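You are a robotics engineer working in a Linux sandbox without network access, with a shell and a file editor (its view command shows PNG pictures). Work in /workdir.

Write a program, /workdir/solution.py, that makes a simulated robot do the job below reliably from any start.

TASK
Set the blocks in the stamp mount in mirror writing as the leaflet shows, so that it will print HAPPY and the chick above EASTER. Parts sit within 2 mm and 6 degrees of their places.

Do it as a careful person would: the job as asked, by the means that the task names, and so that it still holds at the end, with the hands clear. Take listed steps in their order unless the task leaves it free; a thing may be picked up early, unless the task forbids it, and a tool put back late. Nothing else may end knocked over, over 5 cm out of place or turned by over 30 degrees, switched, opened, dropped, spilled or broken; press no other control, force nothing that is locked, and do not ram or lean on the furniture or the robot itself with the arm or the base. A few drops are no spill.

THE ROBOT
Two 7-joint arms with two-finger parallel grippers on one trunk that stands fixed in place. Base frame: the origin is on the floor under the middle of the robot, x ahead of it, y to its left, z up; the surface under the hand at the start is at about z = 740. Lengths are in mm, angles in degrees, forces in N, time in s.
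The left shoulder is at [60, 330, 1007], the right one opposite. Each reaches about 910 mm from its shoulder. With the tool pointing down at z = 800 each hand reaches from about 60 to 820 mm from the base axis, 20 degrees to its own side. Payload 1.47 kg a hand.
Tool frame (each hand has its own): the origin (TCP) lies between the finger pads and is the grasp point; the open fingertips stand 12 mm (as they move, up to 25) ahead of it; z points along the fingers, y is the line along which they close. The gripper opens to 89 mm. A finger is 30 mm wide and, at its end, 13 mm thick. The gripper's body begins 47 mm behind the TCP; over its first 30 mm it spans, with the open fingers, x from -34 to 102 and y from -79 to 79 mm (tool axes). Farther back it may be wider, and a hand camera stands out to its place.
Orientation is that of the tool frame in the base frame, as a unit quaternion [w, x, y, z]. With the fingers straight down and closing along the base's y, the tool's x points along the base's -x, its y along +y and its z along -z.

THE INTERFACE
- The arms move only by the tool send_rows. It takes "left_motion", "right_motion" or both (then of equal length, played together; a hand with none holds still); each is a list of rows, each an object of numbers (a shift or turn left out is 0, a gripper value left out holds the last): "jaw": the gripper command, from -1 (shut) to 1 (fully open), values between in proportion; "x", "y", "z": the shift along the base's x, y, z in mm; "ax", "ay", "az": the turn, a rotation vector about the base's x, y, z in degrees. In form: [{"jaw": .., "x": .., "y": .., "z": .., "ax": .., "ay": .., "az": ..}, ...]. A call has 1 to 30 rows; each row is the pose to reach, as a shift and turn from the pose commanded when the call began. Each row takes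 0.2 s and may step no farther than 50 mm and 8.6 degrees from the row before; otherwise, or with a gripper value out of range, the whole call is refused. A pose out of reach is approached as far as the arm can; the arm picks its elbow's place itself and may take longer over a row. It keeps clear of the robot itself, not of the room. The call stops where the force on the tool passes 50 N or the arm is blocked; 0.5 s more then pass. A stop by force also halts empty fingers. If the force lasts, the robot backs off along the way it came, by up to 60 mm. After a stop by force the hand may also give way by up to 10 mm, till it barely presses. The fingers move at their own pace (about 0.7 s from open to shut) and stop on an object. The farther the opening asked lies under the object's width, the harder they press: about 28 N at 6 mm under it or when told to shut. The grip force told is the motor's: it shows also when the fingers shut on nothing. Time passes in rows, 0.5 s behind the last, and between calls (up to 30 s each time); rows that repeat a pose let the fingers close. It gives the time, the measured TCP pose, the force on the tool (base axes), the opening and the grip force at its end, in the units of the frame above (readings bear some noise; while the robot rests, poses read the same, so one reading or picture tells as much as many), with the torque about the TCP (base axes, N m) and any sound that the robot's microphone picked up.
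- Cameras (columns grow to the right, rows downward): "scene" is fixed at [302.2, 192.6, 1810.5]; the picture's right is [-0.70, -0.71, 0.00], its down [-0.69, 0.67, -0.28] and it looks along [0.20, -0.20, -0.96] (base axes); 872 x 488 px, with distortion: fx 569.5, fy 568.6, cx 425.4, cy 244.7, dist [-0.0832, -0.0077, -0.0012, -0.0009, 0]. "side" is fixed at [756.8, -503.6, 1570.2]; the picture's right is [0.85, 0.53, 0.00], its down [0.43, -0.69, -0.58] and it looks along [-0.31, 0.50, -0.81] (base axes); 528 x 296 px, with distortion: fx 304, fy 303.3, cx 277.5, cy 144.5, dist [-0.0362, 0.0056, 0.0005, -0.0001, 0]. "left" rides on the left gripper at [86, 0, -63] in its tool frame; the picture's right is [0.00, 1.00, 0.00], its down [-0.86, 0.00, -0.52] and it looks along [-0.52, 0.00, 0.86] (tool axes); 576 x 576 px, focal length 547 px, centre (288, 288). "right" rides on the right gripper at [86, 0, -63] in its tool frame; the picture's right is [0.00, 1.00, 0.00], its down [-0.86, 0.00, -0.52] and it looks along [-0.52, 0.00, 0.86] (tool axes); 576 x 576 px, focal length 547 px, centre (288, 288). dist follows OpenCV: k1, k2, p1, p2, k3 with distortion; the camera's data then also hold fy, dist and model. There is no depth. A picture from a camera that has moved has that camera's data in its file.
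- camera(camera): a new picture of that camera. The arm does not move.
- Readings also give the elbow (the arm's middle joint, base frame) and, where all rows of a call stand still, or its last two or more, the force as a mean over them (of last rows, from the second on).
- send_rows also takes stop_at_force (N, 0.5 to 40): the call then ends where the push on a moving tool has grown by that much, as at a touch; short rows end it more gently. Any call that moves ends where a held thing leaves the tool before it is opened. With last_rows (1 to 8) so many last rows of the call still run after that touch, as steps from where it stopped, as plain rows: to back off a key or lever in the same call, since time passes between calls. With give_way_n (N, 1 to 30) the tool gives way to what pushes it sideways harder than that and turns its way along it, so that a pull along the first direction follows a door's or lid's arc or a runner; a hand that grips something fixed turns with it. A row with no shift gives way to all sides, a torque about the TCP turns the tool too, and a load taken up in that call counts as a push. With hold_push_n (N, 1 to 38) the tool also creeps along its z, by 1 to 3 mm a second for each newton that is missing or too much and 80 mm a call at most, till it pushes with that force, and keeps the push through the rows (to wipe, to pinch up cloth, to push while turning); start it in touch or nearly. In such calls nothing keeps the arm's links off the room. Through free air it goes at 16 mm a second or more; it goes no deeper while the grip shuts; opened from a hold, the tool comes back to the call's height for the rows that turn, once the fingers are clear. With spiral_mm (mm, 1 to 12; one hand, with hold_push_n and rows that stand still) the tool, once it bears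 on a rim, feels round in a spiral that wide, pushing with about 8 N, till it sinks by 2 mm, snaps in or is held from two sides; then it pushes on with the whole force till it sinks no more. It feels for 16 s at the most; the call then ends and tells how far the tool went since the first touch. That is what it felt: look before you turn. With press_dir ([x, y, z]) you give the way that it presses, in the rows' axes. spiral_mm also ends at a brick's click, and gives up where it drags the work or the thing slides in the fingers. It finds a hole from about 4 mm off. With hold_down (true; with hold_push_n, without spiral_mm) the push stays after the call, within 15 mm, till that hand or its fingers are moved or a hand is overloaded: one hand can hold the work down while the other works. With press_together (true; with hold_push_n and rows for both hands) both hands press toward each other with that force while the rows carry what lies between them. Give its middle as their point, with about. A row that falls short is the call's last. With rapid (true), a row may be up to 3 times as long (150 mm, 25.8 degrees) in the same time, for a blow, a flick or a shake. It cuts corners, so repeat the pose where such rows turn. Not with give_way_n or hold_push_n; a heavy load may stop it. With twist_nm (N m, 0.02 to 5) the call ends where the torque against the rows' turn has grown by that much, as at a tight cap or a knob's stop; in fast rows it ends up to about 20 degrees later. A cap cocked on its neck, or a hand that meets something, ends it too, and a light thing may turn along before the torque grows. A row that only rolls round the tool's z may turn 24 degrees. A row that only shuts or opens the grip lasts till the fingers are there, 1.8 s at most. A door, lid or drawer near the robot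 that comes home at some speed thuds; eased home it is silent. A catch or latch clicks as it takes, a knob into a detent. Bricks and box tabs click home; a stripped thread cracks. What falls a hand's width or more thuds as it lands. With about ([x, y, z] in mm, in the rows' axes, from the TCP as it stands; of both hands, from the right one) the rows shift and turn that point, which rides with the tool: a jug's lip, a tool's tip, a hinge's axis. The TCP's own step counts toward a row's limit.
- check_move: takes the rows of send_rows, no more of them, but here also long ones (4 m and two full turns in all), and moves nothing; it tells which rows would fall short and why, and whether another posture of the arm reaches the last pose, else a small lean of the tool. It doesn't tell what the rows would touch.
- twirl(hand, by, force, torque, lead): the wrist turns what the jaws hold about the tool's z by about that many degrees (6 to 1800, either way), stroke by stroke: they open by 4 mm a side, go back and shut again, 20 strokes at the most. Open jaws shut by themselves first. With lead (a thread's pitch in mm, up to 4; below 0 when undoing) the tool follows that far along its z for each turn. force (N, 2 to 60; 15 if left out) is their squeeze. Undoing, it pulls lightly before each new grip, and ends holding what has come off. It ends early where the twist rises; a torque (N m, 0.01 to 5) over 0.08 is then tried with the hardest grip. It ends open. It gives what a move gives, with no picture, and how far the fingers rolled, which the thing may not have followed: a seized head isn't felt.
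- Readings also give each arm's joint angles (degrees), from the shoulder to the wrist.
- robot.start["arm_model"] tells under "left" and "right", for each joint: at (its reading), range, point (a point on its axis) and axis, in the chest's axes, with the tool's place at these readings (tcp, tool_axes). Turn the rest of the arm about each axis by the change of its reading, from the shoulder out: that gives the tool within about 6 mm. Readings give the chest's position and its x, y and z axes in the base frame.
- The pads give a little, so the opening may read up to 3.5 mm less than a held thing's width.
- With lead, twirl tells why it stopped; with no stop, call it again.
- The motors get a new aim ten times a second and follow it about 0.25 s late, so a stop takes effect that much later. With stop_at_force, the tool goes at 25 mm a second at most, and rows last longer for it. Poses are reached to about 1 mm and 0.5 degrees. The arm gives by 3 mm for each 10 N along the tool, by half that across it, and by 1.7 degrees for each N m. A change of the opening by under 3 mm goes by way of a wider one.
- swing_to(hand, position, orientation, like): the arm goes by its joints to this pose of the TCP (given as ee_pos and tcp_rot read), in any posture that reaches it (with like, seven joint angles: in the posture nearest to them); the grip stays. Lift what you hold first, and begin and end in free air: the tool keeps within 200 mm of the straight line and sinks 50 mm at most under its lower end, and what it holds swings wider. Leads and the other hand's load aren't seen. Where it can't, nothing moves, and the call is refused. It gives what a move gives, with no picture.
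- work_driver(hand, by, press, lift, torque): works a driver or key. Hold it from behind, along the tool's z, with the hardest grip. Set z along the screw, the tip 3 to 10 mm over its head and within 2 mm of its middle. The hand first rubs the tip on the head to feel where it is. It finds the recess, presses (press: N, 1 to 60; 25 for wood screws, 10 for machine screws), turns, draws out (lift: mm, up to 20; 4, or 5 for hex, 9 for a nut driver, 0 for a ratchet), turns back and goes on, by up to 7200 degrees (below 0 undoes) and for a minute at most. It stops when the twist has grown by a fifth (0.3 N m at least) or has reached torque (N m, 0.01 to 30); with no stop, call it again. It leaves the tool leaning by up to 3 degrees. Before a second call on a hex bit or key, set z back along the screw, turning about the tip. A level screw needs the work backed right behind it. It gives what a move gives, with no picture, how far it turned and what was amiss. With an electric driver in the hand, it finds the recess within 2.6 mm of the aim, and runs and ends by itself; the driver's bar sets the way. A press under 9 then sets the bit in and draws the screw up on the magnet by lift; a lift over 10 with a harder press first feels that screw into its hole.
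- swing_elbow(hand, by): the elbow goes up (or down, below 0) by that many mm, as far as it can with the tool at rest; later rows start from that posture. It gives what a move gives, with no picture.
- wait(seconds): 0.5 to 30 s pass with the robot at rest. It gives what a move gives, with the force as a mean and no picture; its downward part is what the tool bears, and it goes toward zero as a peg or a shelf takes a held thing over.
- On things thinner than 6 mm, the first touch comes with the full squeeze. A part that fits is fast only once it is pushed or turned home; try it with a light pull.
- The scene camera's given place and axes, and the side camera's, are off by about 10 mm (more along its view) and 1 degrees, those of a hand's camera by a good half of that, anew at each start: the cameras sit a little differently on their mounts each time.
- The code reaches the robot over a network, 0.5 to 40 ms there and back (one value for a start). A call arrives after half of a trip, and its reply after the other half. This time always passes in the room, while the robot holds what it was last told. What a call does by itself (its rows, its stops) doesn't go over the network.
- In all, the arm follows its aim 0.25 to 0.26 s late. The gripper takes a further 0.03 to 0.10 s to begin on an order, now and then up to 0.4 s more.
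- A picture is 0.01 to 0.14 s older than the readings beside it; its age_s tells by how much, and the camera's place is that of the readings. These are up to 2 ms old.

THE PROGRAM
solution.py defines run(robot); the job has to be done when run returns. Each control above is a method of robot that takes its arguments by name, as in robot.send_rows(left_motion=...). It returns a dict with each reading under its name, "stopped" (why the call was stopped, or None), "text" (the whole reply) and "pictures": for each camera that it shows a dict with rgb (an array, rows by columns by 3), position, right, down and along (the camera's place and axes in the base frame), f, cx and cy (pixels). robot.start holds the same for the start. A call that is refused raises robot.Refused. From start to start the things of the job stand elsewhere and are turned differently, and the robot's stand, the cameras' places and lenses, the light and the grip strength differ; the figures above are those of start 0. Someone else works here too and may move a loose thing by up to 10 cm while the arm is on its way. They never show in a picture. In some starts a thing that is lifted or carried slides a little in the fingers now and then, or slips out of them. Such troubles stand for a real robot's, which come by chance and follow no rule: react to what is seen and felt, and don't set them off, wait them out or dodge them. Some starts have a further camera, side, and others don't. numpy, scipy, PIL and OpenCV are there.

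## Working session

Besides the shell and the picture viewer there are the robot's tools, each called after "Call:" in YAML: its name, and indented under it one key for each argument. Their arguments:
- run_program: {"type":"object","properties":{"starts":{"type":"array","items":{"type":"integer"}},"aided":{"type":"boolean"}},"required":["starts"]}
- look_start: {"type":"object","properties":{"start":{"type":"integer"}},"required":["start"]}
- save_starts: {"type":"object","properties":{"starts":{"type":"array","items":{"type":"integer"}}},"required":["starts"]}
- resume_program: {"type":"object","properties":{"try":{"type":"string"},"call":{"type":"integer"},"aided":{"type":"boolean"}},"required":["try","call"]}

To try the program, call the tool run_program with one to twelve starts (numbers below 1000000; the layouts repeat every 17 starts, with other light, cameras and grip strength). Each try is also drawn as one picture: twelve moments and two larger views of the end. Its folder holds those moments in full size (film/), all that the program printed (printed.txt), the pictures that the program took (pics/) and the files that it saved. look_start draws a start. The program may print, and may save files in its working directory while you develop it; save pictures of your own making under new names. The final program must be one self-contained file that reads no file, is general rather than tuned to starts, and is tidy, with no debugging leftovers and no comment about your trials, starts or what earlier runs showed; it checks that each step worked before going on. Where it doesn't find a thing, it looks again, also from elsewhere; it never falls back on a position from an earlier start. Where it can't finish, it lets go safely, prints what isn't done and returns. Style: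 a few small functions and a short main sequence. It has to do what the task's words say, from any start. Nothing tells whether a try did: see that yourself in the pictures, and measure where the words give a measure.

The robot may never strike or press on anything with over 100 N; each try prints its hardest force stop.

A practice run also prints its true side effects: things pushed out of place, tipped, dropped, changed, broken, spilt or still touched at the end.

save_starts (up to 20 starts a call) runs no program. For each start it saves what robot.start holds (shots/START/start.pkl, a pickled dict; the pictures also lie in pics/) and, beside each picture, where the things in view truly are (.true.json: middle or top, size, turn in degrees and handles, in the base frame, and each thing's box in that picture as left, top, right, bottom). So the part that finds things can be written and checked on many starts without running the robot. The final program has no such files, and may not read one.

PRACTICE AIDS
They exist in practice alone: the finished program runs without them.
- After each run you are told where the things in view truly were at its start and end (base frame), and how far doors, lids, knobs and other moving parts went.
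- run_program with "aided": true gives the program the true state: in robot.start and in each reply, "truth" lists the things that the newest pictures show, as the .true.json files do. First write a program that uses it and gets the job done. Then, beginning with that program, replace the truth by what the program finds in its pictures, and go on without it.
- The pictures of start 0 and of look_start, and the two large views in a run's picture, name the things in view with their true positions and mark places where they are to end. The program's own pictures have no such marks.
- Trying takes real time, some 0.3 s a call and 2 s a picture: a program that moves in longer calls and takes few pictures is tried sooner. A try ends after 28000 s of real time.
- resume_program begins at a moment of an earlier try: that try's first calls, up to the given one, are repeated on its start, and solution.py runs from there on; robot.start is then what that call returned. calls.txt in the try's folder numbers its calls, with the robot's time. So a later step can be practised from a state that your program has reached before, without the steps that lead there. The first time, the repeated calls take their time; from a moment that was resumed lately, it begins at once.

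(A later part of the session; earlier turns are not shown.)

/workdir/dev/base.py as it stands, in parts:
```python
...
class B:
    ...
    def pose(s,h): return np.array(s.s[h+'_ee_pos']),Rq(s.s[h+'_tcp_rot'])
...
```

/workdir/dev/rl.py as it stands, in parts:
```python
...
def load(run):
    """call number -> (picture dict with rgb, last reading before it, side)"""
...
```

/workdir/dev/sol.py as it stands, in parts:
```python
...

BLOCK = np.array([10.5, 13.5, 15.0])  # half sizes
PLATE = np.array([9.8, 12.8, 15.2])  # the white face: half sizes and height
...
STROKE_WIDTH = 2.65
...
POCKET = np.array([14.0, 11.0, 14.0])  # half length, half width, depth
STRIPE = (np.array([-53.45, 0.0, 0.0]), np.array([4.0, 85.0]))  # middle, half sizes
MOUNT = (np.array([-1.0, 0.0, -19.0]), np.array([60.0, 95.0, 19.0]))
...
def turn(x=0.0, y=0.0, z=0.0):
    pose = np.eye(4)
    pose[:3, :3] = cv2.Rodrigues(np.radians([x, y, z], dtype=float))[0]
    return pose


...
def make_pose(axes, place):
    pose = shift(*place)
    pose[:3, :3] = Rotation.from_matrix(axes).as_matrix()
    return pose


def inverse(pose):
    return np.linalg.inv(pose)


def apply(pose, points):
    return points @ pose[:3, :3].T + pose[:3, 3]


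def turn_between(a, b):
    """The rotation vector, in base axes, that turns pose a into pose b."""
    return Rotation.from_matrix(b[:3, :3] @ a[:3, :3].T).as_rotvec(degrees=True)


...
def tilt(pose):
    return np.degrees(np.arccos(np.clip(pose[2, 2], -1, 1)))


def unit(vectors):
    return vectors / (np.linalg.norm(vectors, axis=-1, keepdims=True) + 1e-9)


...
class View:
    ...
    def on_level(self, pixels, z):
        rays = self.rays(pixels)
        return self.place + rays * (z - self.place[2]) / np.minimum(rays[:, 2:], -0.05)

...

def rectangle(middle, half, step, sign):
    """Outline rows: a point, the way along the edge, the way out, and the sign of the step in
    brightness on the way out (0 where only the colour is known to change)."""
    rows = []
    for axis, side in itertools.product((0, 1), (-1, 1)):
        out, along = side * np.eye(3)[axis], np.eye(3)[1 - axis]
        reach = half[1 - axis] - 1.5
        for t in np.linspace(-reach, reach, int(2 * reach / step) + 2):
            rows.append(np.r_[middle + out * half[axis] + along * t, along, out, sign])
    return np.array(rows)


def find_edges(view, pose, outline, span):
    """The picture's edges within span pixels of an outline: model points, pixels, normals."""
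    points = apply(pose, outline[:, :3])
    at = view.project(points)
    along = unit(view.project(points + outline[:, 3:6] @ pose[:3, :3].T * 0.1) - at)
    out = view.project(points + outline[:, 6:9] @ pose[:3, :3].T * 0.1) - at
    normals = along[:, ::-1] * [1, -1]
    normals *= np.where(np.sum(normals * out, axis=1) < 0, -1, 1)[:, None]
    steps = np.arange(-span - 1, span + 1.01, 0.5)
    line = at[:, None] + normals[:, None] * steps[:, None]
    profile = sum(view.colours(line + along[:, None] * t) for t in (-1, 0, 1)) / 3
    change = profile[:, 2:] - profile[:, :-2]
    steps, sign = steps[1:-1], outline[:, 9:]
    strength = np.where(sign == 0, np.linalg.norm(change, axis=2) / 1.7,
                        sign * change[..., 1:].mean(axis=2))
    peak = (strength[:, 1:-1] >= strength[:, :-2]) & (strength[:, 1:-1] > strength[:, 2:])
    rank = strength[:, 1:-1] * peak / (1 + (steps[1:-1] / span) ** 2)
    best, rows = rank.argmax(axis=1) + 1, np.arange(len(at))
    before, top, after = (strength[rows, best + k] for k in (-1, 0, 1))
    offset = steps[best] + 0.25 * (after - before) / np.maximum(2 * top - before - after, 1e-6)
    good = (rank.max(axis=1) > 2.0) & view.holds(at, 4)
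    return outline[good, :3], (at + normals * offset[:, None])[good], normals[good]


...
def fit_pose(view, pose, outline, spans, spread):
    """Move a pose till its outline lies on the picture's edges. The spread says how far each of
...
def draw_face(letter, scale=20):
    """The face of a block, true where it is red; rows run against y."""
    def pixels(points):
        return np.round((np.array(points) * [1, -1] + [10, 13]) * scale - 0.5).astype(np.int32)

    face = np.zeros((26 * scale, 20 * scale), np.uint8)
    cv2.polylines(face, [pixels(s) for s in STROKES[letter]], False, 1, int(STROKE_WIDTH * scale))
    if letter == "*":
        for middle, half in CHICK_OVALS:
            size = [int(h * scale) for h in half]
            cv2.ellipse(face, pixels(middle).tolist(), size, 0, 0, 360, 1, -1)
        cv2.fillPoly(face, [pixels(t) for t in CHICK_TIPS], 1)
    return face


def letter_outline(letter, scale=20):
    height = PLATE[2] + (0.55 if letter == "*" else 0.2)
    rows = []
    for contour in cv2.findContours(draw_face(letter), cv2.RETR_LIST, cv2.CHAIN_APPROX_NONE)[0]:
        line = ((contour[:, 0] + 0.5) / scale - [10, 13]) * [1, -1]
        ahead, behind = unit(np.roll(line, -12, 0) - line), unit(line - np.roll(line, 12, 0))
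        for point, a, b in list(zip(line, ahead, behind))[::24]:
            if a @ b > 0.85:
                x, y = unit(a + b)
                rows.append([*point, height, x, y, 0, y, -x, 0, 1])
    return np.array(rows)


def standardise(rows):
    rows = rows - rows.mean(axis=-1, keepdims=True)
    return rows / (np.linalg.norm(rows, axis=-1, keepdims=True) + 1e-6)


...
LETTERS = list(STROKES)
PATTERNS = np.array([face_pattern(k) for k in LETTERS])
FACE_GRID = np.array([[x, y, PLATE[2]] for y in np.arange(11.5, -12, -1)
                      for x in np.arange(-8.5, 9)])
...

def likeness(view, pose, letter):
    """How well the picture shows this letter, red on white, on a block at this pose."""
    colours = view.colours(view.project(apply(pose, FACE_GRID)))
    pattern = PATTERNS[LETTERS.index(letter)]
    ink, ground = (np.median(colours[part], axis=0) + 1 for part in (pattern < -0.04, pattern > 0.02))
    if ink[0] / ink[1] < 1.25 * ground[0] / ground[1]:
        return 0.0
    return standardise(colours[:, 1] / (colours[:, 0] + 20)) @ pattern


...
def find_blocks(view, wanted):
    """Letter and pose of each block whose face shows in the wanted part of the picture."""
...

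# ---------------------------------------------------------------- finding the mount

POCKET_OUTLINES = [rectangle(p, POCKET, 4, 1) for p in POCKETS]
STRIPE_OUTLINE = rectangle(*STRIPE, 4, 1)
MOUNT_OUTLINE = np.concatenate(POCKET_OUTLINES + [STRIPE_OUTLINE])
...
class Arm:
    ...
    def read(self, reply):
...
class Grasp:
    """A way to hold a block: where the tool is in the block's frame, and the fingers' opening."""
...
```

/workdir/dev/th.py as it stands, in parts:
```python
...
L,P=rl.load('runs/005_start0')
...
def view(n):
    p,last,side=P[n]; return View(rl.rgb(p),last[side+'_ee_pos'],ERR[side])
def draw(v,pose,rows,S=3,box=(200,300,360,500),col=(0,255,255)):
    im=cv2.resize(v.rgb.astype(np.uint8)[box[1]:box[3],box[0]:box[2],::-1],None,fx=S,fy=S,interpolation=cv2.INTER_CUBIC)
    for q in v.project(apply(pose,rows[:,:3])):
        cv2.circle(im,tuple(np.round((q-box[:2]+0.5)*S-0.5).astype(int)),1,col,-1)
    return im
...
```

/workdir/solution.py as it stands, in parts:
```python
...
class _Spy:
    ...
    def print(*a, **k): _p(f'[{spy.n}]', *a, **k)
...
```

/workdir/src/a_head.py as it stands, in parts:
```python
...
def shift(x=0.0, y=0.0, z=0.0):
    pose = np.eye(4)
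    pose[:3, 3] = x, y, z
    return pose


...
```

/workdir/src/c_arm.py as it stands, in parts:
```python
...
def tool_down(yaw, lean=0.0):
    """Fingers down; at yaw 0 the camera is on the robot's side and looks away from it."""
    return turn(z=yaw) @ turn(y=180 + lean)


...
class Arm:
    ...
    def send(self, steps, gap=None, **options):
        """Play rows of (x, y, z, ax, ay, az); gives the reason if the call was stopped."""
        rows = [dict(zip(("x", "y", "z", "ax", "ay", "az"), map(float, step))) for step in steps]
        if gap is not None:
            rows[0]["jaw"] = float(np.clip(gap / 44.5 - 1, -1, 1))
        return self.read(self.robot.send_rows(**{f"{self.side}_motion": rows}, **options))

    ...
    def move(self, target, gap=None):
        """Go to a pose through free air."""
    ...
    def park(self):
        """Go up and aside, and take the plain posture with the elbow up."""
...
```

```bash
cd /workdir; cat src/a_head.py src/b_vision.py src/c_arm.py > solution.py; cat >> solution.py <<'EOF'
def run(robot):
    np.set_printoptions(precision=2, suppress=True)
    arms=[Arm(robot,'right'),Arm(robot,'left')]
    for a in arms: a.park()
    a=arms[0]; rng=np.random.default_rng(0)
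    for place,yaw in (((520,-20,900),90),((430,40,900),-90)):
        a.move(shift(*place)@tool_down(yaw))
        for name,zs,kw in (('updown',(6,4,2,0),{}),('updown slow',(6,4,2,0),dict(stop_at_force=5)),('hold',(6,3,0,0,0,0),{}),('plain',(0,),{}),('plain hold',(0,0,0,0),{})):
            cmd=a.pose[:3,3].copy(); E=[]
            for i in range(7):
                d=np.r_[rng.uniform(-1,1,2),0]*(i%2)
                a.send([np.r_[d+[0,0,z],0,0,0] for z in zs],**kw); cmd+=d
                E.append(a.pose[:3,3]-cmd)
            print(name,'std',np.std(E,axis=0),'x',np.array(E)[:,0],'y',np.array(E)[:,1])
        cmd=a.pose[:3,3].copy(); E=[]
        for i in range(10):
            a.send([[0,0,-3,0,0,0]]); cmd[2]-=3; E.append(a.pose[:3,3]-cmd)
        print('steps down',np.array(E).T)
EOF
```

```text
(no output)
```

Call:
run_program:
  starts: [0]
  aided: true

```text
start 0: the program ran to its end; ended at 122 s after 98 calls; force stops 0; side effects: none; picture: runs/006_start0/film.png
truly, at the start (base frame, mm): letter block middle [649.0, 40.0, 764.0], turned 15.0 degrees; letter block middle [651.0, 197.0, 764.0], turned -146.0 degrees; letter block middle [382.0, 21.0, 764.0], turned 82.0 degrees; letter block middle [603.0, 363.0, 764.0], turned -49.0 degrees; letter block middle [601.0, 39.0, 764.0], turned -28.0 degrees; chick picture block middle [540.0, -102.0, 764.0], turned -92.0 degrees; letter block middle [346.0, -100.0, 756.0], turned 169.0 degrees; letter block middle [501.0, 224.0, 764.0], turned -60.0 degrees; letter block middle [618.0, -172.0, 764.0], turned 17.0 degrees; letter block middle [394.0, 68.0, 764.0], turned 51.0 degrees; letter block middle [665.0, -297.0, 764.0], turned 117.0 degrees; letter block middle [692.0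, 216.0, 764.0], turned -4.0 degrees; stamp mount middle [500.0, 25.0, 767.0], turned -90.0 degrees; stamp parts board middle [530.0, 25.0, 748.0], turned -90.0 degrees
truly, at the end (base frame, mm): letter block middle [649.0, 40.0, 764.0], turned 15.0 degrees; letter block middle [651.0, 197.0, 764.0], turned -146.0 degrees; letter block middle [382.0, 21.0, 764.0], turned 82.0 degrees; letter block middle [603.0, 363.0, 764.0], turned -49.0 degrees; letter block middle [601.0, 39.0, 764.0], turned -28.0 degrees; chick picture block middle [540.0, -102.0, 764.0], turned -92.0 degrees; letter block middle [346.0, -100.0, 756.0], turned 169.0 degrees; letter block middle [501.0, 224.0, 764.0], turned -60.0 degrees; letter block middle [618.0, -172.0, 764.0], turned 17.0 degrees; letter block middle [394.0, 68.0, 764.0], turned 51.0 degrees; letter block middle [665.0, -297.0, 764.0], turned 117.0 degrees; letter block middle [692.0, 216.0, 764.0], turned -4.0 degrees; stamp mount middle [500.0, 25.0, 767.0], turned -90.0 degrees; stamp parts board middle [530.0, 25.0, 748.0], turned -90.0 degrees; stamp leaflet middle [837.0, -68.0, 873.0], turned -93.0 degrees
updown std [0.27 0.46 0.58] x [-0.1  -0.58 -0.08  0.1  -0.6   0.07 -0.03] y [0.3  0.47 1.67 0.71 0.81 0.7  1.4 ]
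updown slow std [0.33 0.39 0.43] x [-0.1   0.67  0.27  0.02 -0.28  0.59 -0.01] y [-0.5   0.32  0.12  0.07 -0.73 -0.3  -0.7 ]
hold std [0.24 0.23 0.44] x [ 0.6   0.72  0.42  0.67 -0.03  0.5   0.3 ] y [-0.1  -0.28  0.02 -0.1  -0.4   0.39 -0.01]
plain std [0.17 0.09 0.1 ] x [ 0.   -0.58 -0.48 -0.45 -0.35 -0.3  -0.4 ] y [-0.1   0.12  0.02  0.05 -0.05 -0.16 -0.06]
plain hold std [0.49 0.18 0.41] x [0.   1.44 1.44 0.76 0.76 0.46 0.46] y [0.   0.3  0.3  0.04 0.04 0.45 0.45]
steps down [[ 0.  -0.1  0.1 -0.1  0.1  0.4  0.4 -0.2 -0.8 -0.2]
 [-0.3  0.  -0.3 -0.2  0.   0.2  0.2 -0.5  0.5  0.1]
 [-0.4  0.7 -0.6 -1.1 -0.3  0.2 -0.8 -1.2  0.  -0.4]]
updown std [0.38 0.48 0.29] x [-1.1  -1.48 -1.08 -1.72 -0.92 -1.04 -0.44] y [ 0.8  -0.01 -0.01  1.1   0.2  -0.39  0.51]
updown slow std [0.65 0.37 0.24] x [-0.3  -0.32 -0.42 -1.28  1.02 -0.64 -0.64] y [-0.7   0.14  0.04 -0.6   0.3   0.19  0.09]
hold std [0.43 0.37 0.5 ] x [-0.6  -0.36  0.34  0.81 -0.09  0.03 -0.17] y [-0.8  -0.76 -0.26 -0.14 -0.44 -0.71  0.29]
plain std [0.28 0.24 0.16] x [0.1  0.98 0.88 0.9  0.9  0.67 0.67] y [0.1  0.07 0.07 0.24 0.34 0.62 0.72]
plain hold std [0.41 0.47 0.17] x [ 0.   -0.65 -0.65 -0.27 -0.17 -1.1  -1.1 ] y [ 0.   -0.58 -0.58 -1.3  -1.3  -0.25 -0.25]
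steps down [[ 0.5  0.6  0.5 -0.2 -0.2 -1.1  0.   0.8  1.5  0.6]
 [ 0.1  0.3 -0.1 -1.3 -1.3 -2.1 -1.2 -0.5 -1.1 -0.4]
 [-0.3 -0.8 -0.7 -1.4 -0.3 -0.8  0.1  1.2  0.1 -0.2]]
```

```bash
cd /workdir; cp -r src src_v1; python3 - <<'EOF'
import re
h=open('src/a_head.py').read()
a=h.index('BLOCK = np.array'); b=h.index('STRIPE = (')
h=h[:a]+'''BLOCK = np.array([10.5, 13.5, 15.0])  # half sizes, without the raised letter
BODY_TOP, ROUNDING = 13.1, 0.6  # of the coloured body
PLATE = np.array([9.85, 12.95, 14.7])  # the white face: half sizes and height
W, H = 6.25, 9.31  # half sizes of a letter's centre lines
BOWL = [(W, -H), (W, H), (-2.45, H), (-5.6, 7.4), (-W, 4.35), (-5.6, 0.95), (-2.45, -1), (W, -1)]
HOOK = [(-5.95, 6.6), (-3.15, H), (3.15, H), (5.95, 6.55), (5.95, 3.3), (3.25, 1), (0, 0)]
STROKES = {
    "H": [[(-W, -H), (-W, H)], [(W, -H), (W, H)], [(-W, 0), (W, 0)]],
    "A": [[(-W, -H), (0, H), (W, -H)], [(-4, -3.35), (4, -3.35)]],
    "P": [BOWL],
    "Y": [[(-W, H), (0, -0.35), (W, H)], [(0, -0.35), (0, -H)]],
    "E": [[(-W, H), (W, H), (W, -H), (-W, -H)], [(W, 0), (-3.75, 0)]],
    "S": [HOOK, [(-x, -y) for x, y in HOOK]],
    "T": [[(-6, H), (6, H)], [(0, H), (0, -H)]],
    "R": [BOWL, [(-0.6, -1), (-W, -H)]],
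    "*": [[(-1.35, -7.1), (-1.35, -9.55)], [(3, -7.1), (3, -9.55)]],
}
STROKE_RADIUS = 1.27
CHICK_OVALS = [((-2.5, 6.4), (3.95, 3.95)), ((0.7, -1.95), (6.8, 5.3))]
CHICK_TIPS = [[(-9.4, 6.6), (-5.9, 7.85), (-5.9, 5.3)], [(9.1, 2.95), (5.1, 1.75), (6.4, -0.3)]]

POCKETS = [np.array([x, 27.0 * (k - 2.5), 0.0]) for x in (26.0, -26.0) for k in range(6)]
POCKET = np.array([14.0, 11.0, 13.0])  # half length, half width, depth
'''+h[b:]
open('src/a_head.py','w').write(h)
v=open('src/b_vision.py').read()
v=v.replace("int(STROKE_WIDTH * scale))","int(2 * STROKE_RADIUS * scale))")
a=v.index('def letter_outline'); b=v.index('def standardise')
v=v[:a]+'''def letter_rods(letter, scale=20):
    """Outline rows along the cores of a letter's round strokes."""
    height = PLATE[2] + (0.7 if letter == "*" else 0.35)
    rows = []
    for contour in cv2.findContours(draw_face(letter), cv2.RETR_LIST, cv2.CHAIN_APPROX_NONE)[0]:
        line = ((contour[:, 0] + 0.5) / scale - [10, 13]) * [1, -1]
        ahead, behind = unit(np.roll(line, -12, 0) - line), unit(line - np.roll(line, 12, 0))
        for point, a, b in list(zip(line, ahead, behind))[::24]:
            if a @ b > 0.85:
                x, y = unit(a + b)
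                rows.append([*point - STROKE_RADIUS * np.array([y, -x]), height, x, y, 0, y, -x, 0, 1])
    return np.array(rows)


'''+v[b:]
a=v.index('FACE_GRID = '); b=v.index('def likeness')
v=v[:a]+'''FACE_GRID = np.array([[x, y, PLATE[2] + 0.5] for y in np.arange(11.5, -12, -1)
                      for x in np.arange(-8.5, 9)])
FACE_CORNERS = PLATE * [[-1, 1, 1], [1, 1, 1], [1, -1, 1], [-1, -1, 1]]
LETTER_RODS = {k: letter_rods(k) for k in LETTERS}
PLATE_OUTLINE = rectangle(PLATE * [0, 0, 1], PLATE, 1.5, 0)
BODY_RODS = np.array([
    np.r_[sides * (BLOCK - ROUNDING) + t * (sides == 0), sides == 0, sides, 0]
    for sides in map(np.array, itertools.product((-1, 0, 1), (-1, 0, 1), (-1, 0)))
    if np.count_nonzero(sides) == 2
    for t in np.linspace(-0.82, 0.82, 18) * BLOCK[sides == 0]])


def rod_outline(rods, eye, radius):
    """Rows on the cores of round edges, moved out to where the eye sees their outline."""
    out = unit(np.cross(rods[:, 3:6], rods[:, :3] - eye))
    out *= np.sign(np.sum(out * rods[:, 6:9], axis=1))[:, None]
    return np.c_[rods[:, :3] + radius * out, rods[:, 3:6], out, rods[:, 9]]


def block_outline(letter):
    """What shows of a block at a pose: its letter, the white face's rim and the body's silhouette."""
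    def outline(view, pose):
        eye = apply(inverse(pose), view.place)
        facing = (BODY_RODS[:, 6:9] * eye - BLOCK) / np.linalg.norm(eye)
        body = BODY_RODS[(np.sum(facing > 0, axis=1) == 1) & (facing.max(axis=1) > 0.15)]
        plate = PLATE_OUTLINE.copy()
        plate[np.sum((eye - plate[:, :3]) * plate[:, 6:9], axis=1) > 0, 2] = BODY_TOP
        return np.r_[rod_outline(LETTER_RODS[letter], eye, STROKE_RADIUS - 0.05), plate,
                     rod_outline(body, eye, ROUNDING)]
    return outline


'''+v[b:]
v=v.replace('''# ---------------------------------------------------------------- finding the mount
''','''def fit_held_block(view, letter, hold):
    """The pose of the block between the fingers in the tool's frame, allowing for its sliding."""
    fits = []
    for lean in (0, -12, 12, -25, 25):
        guesses = [view.tool @ shift(x, 0, abs(x) / 2) @ shift(*hold[:3, 3]) @ turn(y=lean)
                   @ make_pose(hold[:3, :3], (0, 0, 0)) for x in np.arange(-9, 9.1, 0.75)]
        guess = max(guesses, key=lambda pose: likeness(view, pose, letter))
        fits.append(fit_pose(view, guess, block_outline(letter), (8, 5, 3, 2, 1.5), [4, 1, 4, 0.5, 6, 0.5]))
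    pose, support = max(fits, key=lambda fit: fit[1])
    return inverse(view.tool) @ pose, support


# ---------------------------------------------------------------- finding the mount
''')
open('src/b_vision.py','w').write(v)
EOF
python3 dev/tv.py; cat src/a_head.py src/b_vision.py src/c_arm.py src/d_plan.py > dev/sol.py
cat > dev/th2.py <<'EOF'
from th import *
import time
ims=[]
for n,l in ((50,'H'),(62,'A'),(78,'P'),(80,'P'),(100,'P'),(111,'Y'),(131,'*'),(153,'E'),(155,'E'),(199,'S'),(219,'T'),(221,'T'),(237,'E')):
    v=view(n); t=time.time()
    R=[(fit_held_block(v,l,inverse(Grasp(q,0,5,12,0).tool)),q) for q in (0,2)]
    (h,s),q=max(R,key=lambda r:r[0][1])
    print(n,l,round(s,2),'other',round(min(r[0][1] for r in R),2),h[:3,3],turn_between(inverse(Grasp(q,0,5,12,0).tool),h),round(likeness(v,v.tool@h,l),2),round(time.time()-t,2))
    ims.append(draw(v,v.tool@h,block_outline(l)(v,v.tool@h),S=2,box=(190,300,370,540)))
while len(ims)%5: ims.append(ims[0]*0)
cv2.imwrite('v/h.png',np.vstack([np.hstack(ims[i:i+5]) for i in range(0,len(ims),5)]))
EOF
python3 dev/th2.py
```

```text
0 | left | 7 | 1.5s
0 | right | 5 | 0.8s
1 | left | 4 | 0.5s
1 | right | 7 | 1.8s
2 | left | 7 | 0.6s
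2 | right | 6 | 1.3s
3 | left | 5 | 0.8s
3 | right | 2 | 0.5s
4 | left | 4 | 0.4s | BAD E->E [ 15.2  -6.4 -26.4] 1 tilt 0
4 | right | 2 | 2.4s
5 | left | 3 | 0.8s
5 | right | 4 | 0.9s | BAD Y->Y [  7.6   9.8 -16.5] -1 tilt 0 | BAD S->S [  9.4   9.1 -17.7] -1 tilt 0
6 | left | 2 | 0.3s
6 | right | 5 | 0.5s
7 | left | 6 | 0.9s
7 | right | 5 | 0.6s
8 | left | 4 | 0.4s
8 | right | 7 | 0.6s
9 | left | 6 | 1.6s | BAD P->P [ 10.    9.7 -14.4] 0 tilt 0 | BAD R->R [ 11.5  11.3 -15.7] -1 tilt 0 | BAD A->A [ 13.4   9.5 -18.2] -0 tilt 0 | BAD T->T [ 13.9   9.3 -15.2] -1 tilt 0
9 | right | 5 | 1.2s
10 | left | 2 | 0.5s
10 | right | 7 | 0.7s | BAD E->E [ 12.6 -13.  -32. ] 2 tilt 9
11 | left | 7 | 0.9s
11 | right | 5 | 0.6s
12 | left | 5 | 1.5s | miss R [ 42.2 453.3]
12 | right | 7 | 2.0s | miss Y [ 28.2 439.9]
13 | left | 3 | 0.5s
13 | right | 5 | 0.7s
14 | left | 4 | 0.5s
14 | right | 5 | 0.8s
15 | left | 2 | 0.3s
15 | right | 7 | 0.7s | BAD Y->Y [ 13.2  -2.8 -15.6] 1 tilt 0 | BAD S->S [ 11.7  -2.4 -16.2] 0 tilt 0 | BAD H->H [ 12.6   0.2 -15.6] 0 tilt 0
16 | left | 6 | 1.0s | BAD P->P [  6.4  -1.  -19.6] 1 tilt 0 | BAD S->S [ 10.3  -5.2 -26.2] -0 tilt 0 | BAD A->A [  6.5   1.1 -20.1] 1 tilt 0 | BAD T->T [  9.9   0.2 -22.5] 1 tilt 0 | BAD R->R [ 11.2   0.1 -23.8] -1 tilt 0 | BAD A->A [  8.9   0.4 -21.4] -0 tilt 0
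16 | right | 10 | 0.8s
165 2
50 H 0.81 other 0.79 [-2.63 -0.52 28.85] [-0.15  1.19 -0.45] 0.87 0.34
62 A 0.82 other 0.38 [-1.5  -0.52 28.23] [-0.37  0.81 -0.04] 0.91 0.33
78 P 0.82 other 0.59 [-0.25 -0.49 28.86] [ 0.55  1.36 -0.39] 0.87 0.34
80 P 0.82 other 0.42 [-0.14 -0.44 28.76] [ 0.42  1.36 -0.31] 0.88 0.34
100 P 0.88 other 0.62 [-0.55 -0.5  33.89] [ 0.1   0.53 -0.07] 0.94 0.37
111 Y 0.88 other 0.53 [-2.07 -0.25 27.42] [-0.55  0.69  0.03] 0.95 0.4
131 * 0.73 other 0.68 [-0.98 -0.16 28.28] [-0.1   2.66  0.17] 0.83 0.33
153 E 0.78 other 0.64 [-1.03 -0.26 29.69] [-0.14  0.18  0.08] 0.86 0.35
155 E 0.74 other 0.56 [-1.04 -0.25 29.54] [-0.23 -0.33  0.09] 0.87 0.34
199 S 0.85 other 0.84 [-1.   -0.17 28.47] [ 0.26  0.51 -0.19] 0.91 0.34
219 T 0.9 other 0.77 [-0.11 -0.47 29.53] [ 0.24  0.84 -0.21] 0.89 0.34
221 T 0.89 other 0.8 [-0.34 -0.51 29.73] [ 0.01  0.86 -0.11] 0.89 0.34
237 E 0.77 other 0.63 [-0.41 -0.37 31.55] [ 0.33  4.26 -0.11] 0.75 0.35
```

View /workdir/v/h.png

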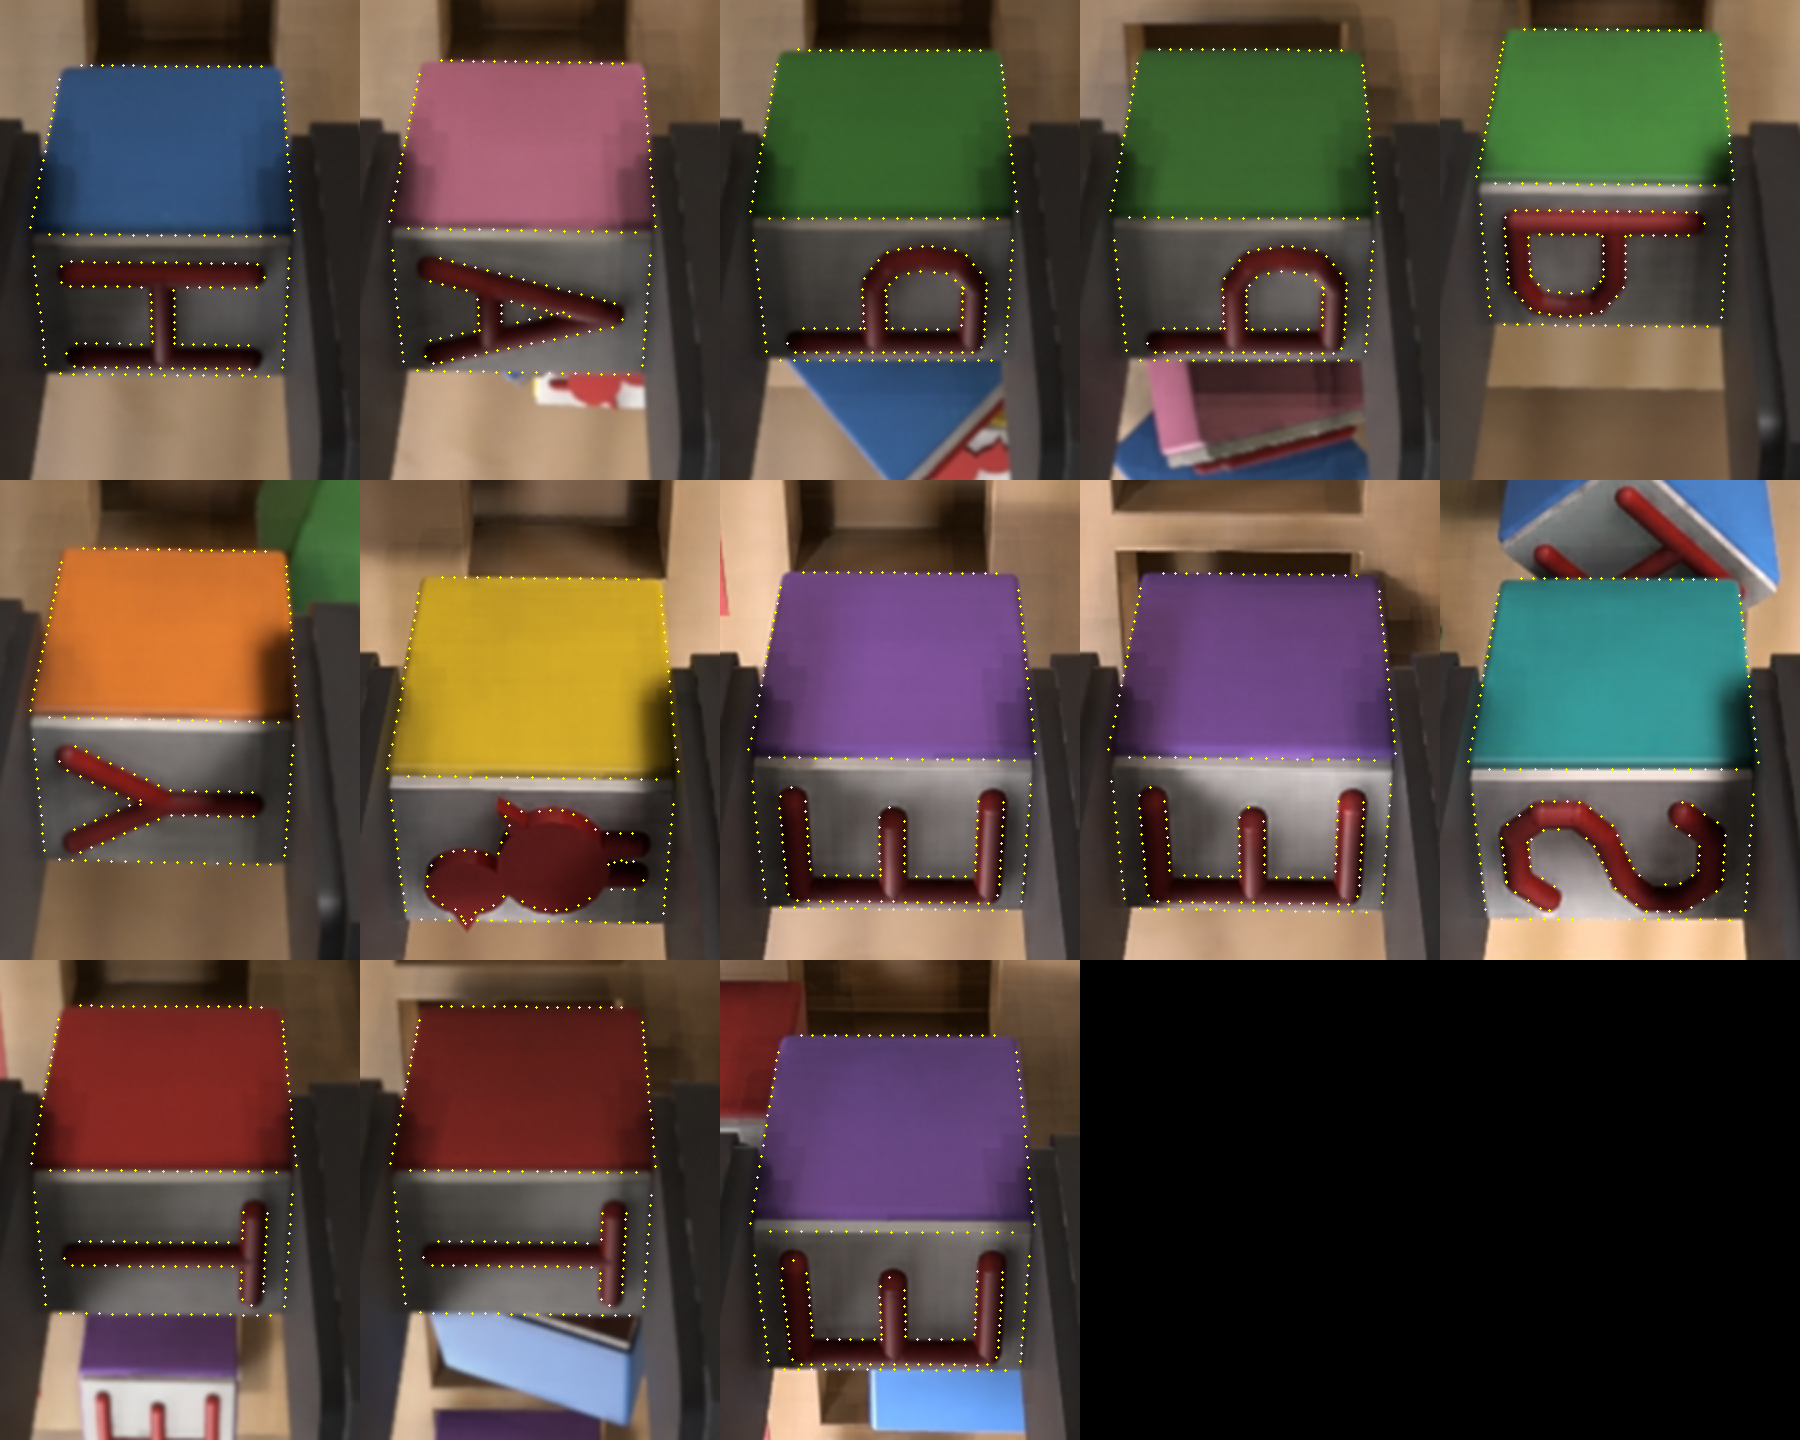

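```bash
cd /workdir; python3 - <<'EOF'
v=open('src/b_vision.py').read()
v=v.replace('''    strength = np.where(sign == 0, np.linalg.norm(change, axis=2) / 1.7,
                        sign * change[..., 1:].mean(axis=2))
''','''    hue = unit(profile[:, 1:-1])
    tint = change - 0.65 * hue * np.sum(change * hue, axis=2, keepdims=True)
    strength = np.where(sign == 0, np.linalg.norm(tint, axis=2), sign * change[..., 1:].mean(axis=2))
''')
open('src/b_vision.py','w').write(v)
EOF
python3 dev/tv.py | grep -v 's$'; cat src/a_head.py src/b_vision.py src/c_arm.py src/d_plan.py > dev/sol.py; python3 dev/th2.py
cat > dev/th3.py <<'EOF'
from th import *
import json
T=[t for t in json.load(open('shots/0/pics/000_scene.true.json'))['things'] if 'block' in t['name']]
for n in (6,8,10,12,14,16,19,21,25,27,29,31,33,36,38,41,53,71,91,103,122,134,143,190,209,242):
    v=view(n)
    for l,p in find_blocks(v,lambda px:v.on_level(px,778)[0,0]<750):
        t=min(T,key=lambda t:np.linalg.norm(t['centre']-p[:3,3])); c=np.array(t['centre'])-[0,0,1]
        r=np.linalg.norm(c-v.place); e=p[:3,3]-c; u=unit(c-v.place)
        if np.linalg.norm(e)<40: print(n,P[n][2],l,round(r),'along',round(e@u,1),f'k {e@u/r**2*1e5:.1f}','across',np.linalg.norm(e-u*(e@u)).round(1),'tilt',round(tilt(p)))
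EOF
python3 dev/th3.py | sort -k4 -n
```

```text
5 | right | 4 | 0.9s | BAD S->S [  9.2   9.  -17.4] -1 tilt 0
9 | left | 6 | 1.5s | BAD P->P [ 10.3   9.6 -15.4] 0 tilt 0 | BAD R->R [ 11.6  11.6 -16.2] -1 tilt 0 | BAD A->A [ 12.5   9.6 -16.9] -0 tilt 0 | BAD T->T [ 15.8   9.4 -17. ] -1 tilt 0
10 | right | 7 | 0.7s | BAD E->E [  5.8 -13.1 -23.8] -1 tilt 0
12 | left | 5 | 1.6s | miss R [ 42.2 453.3]
12 | right | 7 | 2.3s | miss Y [ 28.2 439.9]
16 | left | 6 | 1.0s | BAD P->P [  6.2  -1.  -19.2] 1 tilt 0 | BAD S->S [  9.9  -4.7 -25.2] -0 tilt 0 | BAD A->A [  6.1   0.8 -19.2] 1 tilt 0 | BAD T->T [ 10.4  -0.1 -23. ] 1 tilt 0 | BAD R->R [  7.7   0.6 -20. ] -0 tilt 0 | BAD A->A [  8.    0.7 -20.4] -0 tilt 0
165 2
50 H 0.81 other 0.79 [-2.43 -0.52 28.67] [-0.11  1.15 -0.38] 0.87 0.44
62 A 0.82 other 0.39 [-1.41 -0.5  28.16] [-0.38  0.79 -0.01] 0.91 0.37
78 P 0.82 other 0.58 [-0.2  -0.45 28.8 ] [ 0.46  1.24 -0.33] 0.88 0.37
80 P 0.84 other 0.35 [-0.03 -0.43 28.67] [ 0.38  1.34 -0.27] 0.88 0.36
100 P 0.84 other 0.63 [-0.41 -0.45 33.77] [ 0.05  0.53 -0.04] 0.94 0.4
111 Y 0.84 other 0.5 [-1.71 -0.31 27.07] [-0.11  0.39  0.13] 0.95 0.38
131 * 0.73 other 0.7 [-0.89 -0.15 28.22] [-0.08  2.5   0.22] 0.83 0.45
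153 E 0.8 other 0.7 [-1.6  -0.27 30.18] [-0.1   3.55 -0.04] 0.75 0.44
155 E 0.74 other 0.5 [-0.96 -0.25 29.51] [-0.25 -0.21  0.05] 0.87 0.43
199 S 0.88 other 0.86 [-1.06 -0.16 28.54] [ 0.2   0.54 -0.18] 0.91 0.44
219 T 0.87 other 0.72 [-0.13 -0.43 29.45] [ 0.24  0.32 -0.31] 0.89 0.42
221 T 0.85 other 0.76 [-0.49 -0.57 29.89] [ 0.06  0.67 -0.04] 0.9 0.39
237 E 0.76 other 0.62 [-0.34 -0.36 31.51] [ 0.32  4.31 -0.12] 0.75 0.4
91 left T 169 along -0.5 k -1.8 across 0.6 tilt 0
122 right * 172 along 1.4 k 4.6 across 1.4 tilt 0
190 right S 173 along 1.8 k 5.9 across 1.0 tilt 0
134 right E 174 along 1.2 k 4.0 across 1.3 tilt 0
143 right E 176 along 2.1 k 7.0 across 0.5 tilt 0
209 left T 181 along 0.2 k 0.5 across 1.6 tilt 0
242 left R 181 along 1.2 k 3.6 across 1.7 tilt 0
103 left Y 182 along -0.3 k -0.8 across 0.7 tilt 0
53 left A 182 along -0.0 k -0.1 across 0.6 tilt 0
41 left H 184 along -1.5 k -4.5 across 0.7 tilt 0
71 left P 184 along 0.6 k 1.8 across 0.6 tilt 0
91 left P 185 along 1.6 k 4.6 across 0.3 tilt 0
242 left A 203 along 2.2 k 5.4 across 1.5 tilt 0
41 left Y 211 along 0.4 k 0.9 across 0.4 tilt 0
12 right T 214 along 3.2 k 7.0 across 0.5 tilt 0
29 left P 229 along 0.6 k 1.1 across 0.6 tilt 0
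12 right P 232 along 3.5 k 6.5 across 0.3 tilt 0
16 right Y 232 along 0.7 k 1.3 across 0.6 tilt 0
33 left Y 233 along -2.7 k -5.0 across 0.8 tilt 0
14 right Y 257 along 3.2 k 4.8 across 0.9 tilt 0
29 left T 259 along 2.7 k 4.1 across 0.3 tilt 0
31 left Y 270 along 0.7 k 1.0 across 0.5 tilt 0
91 left E 273 along 29.8 k 40.0 across 0.8 tilt 0
10 right Y 276 along 2.7 k 3.5 across 0.8 tilt 0
27 left * 280 along 1.7 k 2.2 across 0.7 tilt 0
27 left Y 280 along 1.1 k 1.5 across 0.6 tilt 0
14 right T 285 along 5.0 k 6.2 across 0.3 tilt 0
10 right T 287 along 3.5 k 4.3 across 0.3 tilt 0
10 right H 295 along 2.3 k 2.7 across 1.0 tilt 0
27 left H 299 along -1.1 k -1.3 across 0.8 tilt 0
31 left P 304 along 3.0 k 3.2 across 0.4 tilt 0
14 right P 307 along 5.4 k 5.7 across 0.3 tilt 0
25 left * 310 along 3.5 k 3.6 across 0.9 tilt 0
10 right * 311 along 0.8 k 0.8 across 1.0 tilt 0
8 right * 312 along 3.6 k 3.7 across 1.1 tilt 0
31 left T 318 along -0.3 k -0.3 across 0.5 tilt 0
8 right Y 322 along 3.8 k 3.7 across 0.9 tilt 0
25 left Y 323 along 0.7 k 0.7 across 0.9 tilt 0
16 right T 329 along 5.6 k 5.2 across 0.3 tilt 0
33 left T 331 along 6.3 k 5.7 across 0.5 tilt 0
16 right P 335 along 3.1 k 2.8 across 0.4 tilt 0
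14 right * 336 along -5.8 k -5.1 across 1.2 tilt 0
33 left P 337 along 2.6 k 2.3 across 0.3 tilt 0
12 right Y 343 along 3.9 k 3.3 across 0.6 tilt 0
29 left Y 351 along 2.7 k 2.2 across 0.8 tilt 0
8 right H 357 along 5.5 k 4.3 across 1.1 tilt 0
19 right E 369 along 3.5 k 2.6 across 1.1 tilt 0
12 right * 371 along 4.3 k 3.1 across 0.8 tilt 0
16 right E 388 along 36.4 k 24.1 across 0.3 tilt 0
19 right P 390 along 4.1 k 2.7 across 0.3 tilt 0
36 left T 392 along 3.3 k 2.1 across 0.9 tilt 0
31 left A 393 along 1.5 k 1.0 across 1.1 tilt 0
14 right E 395 along 19.7 k 12.6 across 0.6 tilt 0
36 left P 400 along 8.1 k 5.1 across 1.1 tilt 0
6 right E 406 along 3.8 k 2.3 across 2.0 tilt 0
29 left A 407 along -23.5 k -14.2 across 0.8 tilt 5
19 right T 411 along 5.3 k 3.2 across 0.2 tilt 0
6 right P 414 along 4.6 k 2.7 across 1.0 tilt 0
38 left A 425 along 1.2 k 0.7 across 1.3 tilt 0
6 right T 429 along 2.4 k 1.3 across 0.7 tilt 0
36 left A 439 along -1.1 k -0.6 across 1.0 tilt 0
19 right * 442 along 4.8 k 2.4 across 1.0 tilt 0
21 right * 456 along 2.8 k 1.3 across 0.2 tilt 0
6 right * 487 along 2.1 k 0.9 across 2.1 tilt 0
21 right S 491 along 7.7 k 3.2 across 0.6 tilt 0
38 left P 494 along 4.9 k 2.0 across 1.7 tilt 0
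19 right S 497 along 11.7 k 4.7 across 1.6 tilt 0
19 right Y 501 along 8.3 k 3.3 across 0.8 tilt 0
36 left Y 502 along -4.7 k -1.9 across 1.3 tilt 0
29 left R 508 along 6.1 k 2.3 across 1.8 tilt 0
36 left * 515 along 7.4 k 2.8 across 1.8 tilt 0
38 left A 520 along 0.4 k 0.2 across 1.9 tilt 0
21 right E 526 along 6.5 k 2.3 across 1.3 tilt 0
36 left A 529 along -1.3 k -0.5 across 1.5 tilt 0
6 right Y 533 along 4.8 k 1.7 across 1.8 tilt 0
6 right A 540 along 3.8 k 1.3 across 0.7 tilt 0
38 left R 548 along 2.9 k 1.0 across 2.0 tilt 0
6 right S 549 along 11.3 k 3.7 across 2.8 tilt 0
6 right R 650 along -3.9 k -0.9 across 1.7 tilt 0
```

```bash
cd /workdir; python3 - <<'EOF'
v=open('src/b_vision.py').read()
a=v.index("    change = profile[:, 2:] - profile[:, :-2]"); b=v.index("    peak = (strength")
v=v[:a]+'''    change = profile[:, 2:] - profile[:, :-2]
    whiteness = 1.5 * profile.min(axis=2) - profile.max(axis=2)
    whitening = whiteness[:, 2:] - whiteness[:, :-2]
    kinds = [np.linalg.norm(change, axis=2) / 1.7, change[..., 1:].mean(axis=2), whitening, -whitening]
    strength, steps = np.choose(outline[:, 9:].astype(int), kinds), steps[1:-1]
'''+v[b:]
v=v.replace('''def rectangle(middle, half, step, sign):
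    """Outline rows: a point, the way along the edge, the way out, and the sign of the step in
    brightness on the way out (0 where only the colour is known to change)."""''','''ANY_CHANGE, BRIGHTER, WHITER, LESS_WHITE = range(4)


def rectangle(middle, half, step, kind):
    """Outline rows: a point, the way along the edge, the way out, and what changes on the way out."""''')
v=v.replace("along, out, sign])","along, out, kind])")
v=v.replace("height, x, y, 0, y, -x, 0, 1])","height, x, y, 0, y, -x, 0, WHITER])")
v=v.replace("PLATE, 1.5, 0)","PLATE, 1.5, LESS_WHITE)").replace("sides == 0, sides, 0]","sides == 0, sides, ANY_CHANGE]")
v=v.replace("rectangle(p, POCKET, 4, 1)","rectangle(p, POCKET, 4, BRIGHTER)").replace("rectangle(*STRIPE, 4, 1)","rectangle(*STRIPE, 4, BRIGHTER)")
open('src/b_vision.py','w').write(v)
EOF
python3 dev/tv.py | grep -v 's$'; cat src/a_head.py src/b_vision.py src/c_arm.py src/d_plan.py > dev/sol.py; python3 dev/th2.py; python3 dev/th3.py | sort -k4 -n | awk '$4<215 || $6>9 || $6<-9 || $12>0'
```

```text
5 | right | 4 | 0.8s | BAD Y->Y [  7.6   9.8 -16.5] -1 tilt 0 | BAD S->S [  9.    8.9 -16.9] -1 tilt 0
7 | left | 5 | 0.9s | miss T [237.5 339.6]
9 | left | 6 | 1.6s | BAD R->R [ 11.2  11.1 -14.9] -1 tilt 0 | BAD A->A [ 11.3  10.2 -16.4] 0 tilt 0 | BAD A->A [ 13.2   9.5 -17.7] -0 tilt 0 | BAD T->T [ 12.6   9.3 -13.9] -1 tilt 0
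12 | left | 5 | 1.6s | miss R [ 42.2 453.3]
12 | right | 7 | 2.0s | miss Y [ 28.2 439.9]
15 | right | 7 | 0.6s | BAD Y->Y [ 12.9  -2.7 -15.2] 1 tilt 0 | BAD *->* [ 13.4  -0.3 -15.8] 1 tilt 0 | BAD H->H [ 12.6   0.2 -15.6] 1 tilt 0
16 | left | 6 | 1.2s | BAD P->P [  6.4  -1.1 -19.6] 1 tilt 0 | BAD S->S [  9.9  -4.8 -25.3] -1 tilt 0 | BAD A->A [  6.5   1.1 -20. ] 1 tilt 0 | BAD T->T [  9.5   0.4 -22. ] 1 tilt 0 | BAD R->R [  7.3   0.6 -19.5] -1 tilt 0 | BAD A->A [  8.7   0.4 -21.1] 0 tilt 0
16 | right | 10 | 0.8s | BAD A->A [ 33.9   6.9 -29.4] -5 tilt 6
165 3
50 H 0.79 other 0.78 [-2.41 -0.53 28.53] [-0.23  0.79 -0.29] 0.87 0.38
62 A 0.76 other 0.38 [-1.33 -0.5  28.04] [-0.45  0.48 -0.06] 0.91 0.37
78 P 0.74 other 0.49 [-0.2  -0.5  28.77] [ 0.46  1.22 -0.37] 0.87 0.38
80 P 0.77 other 0.38 [-0.05 -0.46 28.61] [ 0.32  1.21 -0.3 ] 0.87 0.39
100 P 0.86 other 0.55 [-0.28 -0.52 33.53] [ 0.07  0.17 -0.12] 0.94 0.44
111 Y 0.83 other 0.47 [-1.94 -0.23 27.29] [-0.57  0.4  -0.02] 0.95 0.52
131 * 0.7 other 0.66 [-0.99 -0.21 28.33] [0.05 2.59 0.12] 0.83 0.52
153 E 0.84 other 0.72 [-0.66 -0.2  29.25] [-0.1  -0.3   0.13] 0.86 0.51
155 E 0.82 other 0.54 [-0.87 -0.21 29.33] [-0.23 -0.55  0.14] 0.87 0.5
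199 S 0.84 other 0.83 [-0.71 -0.19 28.17] [ 0.12  0.18 -0.26] 0.91 0.44
219 T 0.77 other 0.65 [-0.05 -0.5  29.41] [ 0.06  0.72 -0.12] 0.88 0.43
221 T 0.81 other 0.7 [-0.14 -0.46 29.48] [ 0.07  0.66 -0.16] 0.89 0.37
237 E 0.74 other 0.57 [ 0.76 -0.2  30.44] [-0.08  0.6  -0.07] 0.86 0.4
91 left T 169 along 0.4 k 1.4 across 0.6 tilt 0
122 right * 172 along 1.6 k 5.4 across 1.3 tilt 0
190 right S 173 along 1.6 k 5.5 across 1.0 tilt 0
134 right E 174 along 1.5 k 5.1 across 1.3 tilt 0
143 right E 176 along 2.4 k 7.7 across 0.5 tilt 0
209 left T 181 along 0.9 k 2.9 across 1.6 tilt 0
242 left R 181 along 1.3 k 3.9 across 1.8 tilt 0
103 left Y 182 along 0.9 k 2.8 across 0.7 tilt 0
53 left A 182 along 0.2 k 0.6 across 0.6 tilt 0
41 left H 184 along -0.3 k -0.8 across 0.7 tilt 0
71 left P 184 along 0.5 k 1.6 across 0.6 tilt 0
91 left P 185 along 1.3 k 3.8 across 0.3 tilt 0
242 left A 203 along 2.4 k 5.7 across 1.5 tilt 0
41 left Y 211 along 0.3 k 0.8 across 0.4 tilt 0
12 right T 214 along 2.9 k 6.3 across 0.6 tilt 0
10 right * 311 along 3.9 k 4.0 across 1.1 tilt 2
12 right H 380 along 38.8 k 26.8 across 1.1 tilt 0
16 right E 388 along 17.1 k 11.3 across 0.2 tilt 0
14 right E 395 along 18.3 k 11.7 across 0.7 tilt 0
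29 left A 407 along -23.8 k -14.4 across 0.9 tilt 5
19 right H 534 along 21.7 k 7.6 across 1.2 tilt 0
6 right A 615 along 7.4 k 2.0 across 1.2 tilt 3
```

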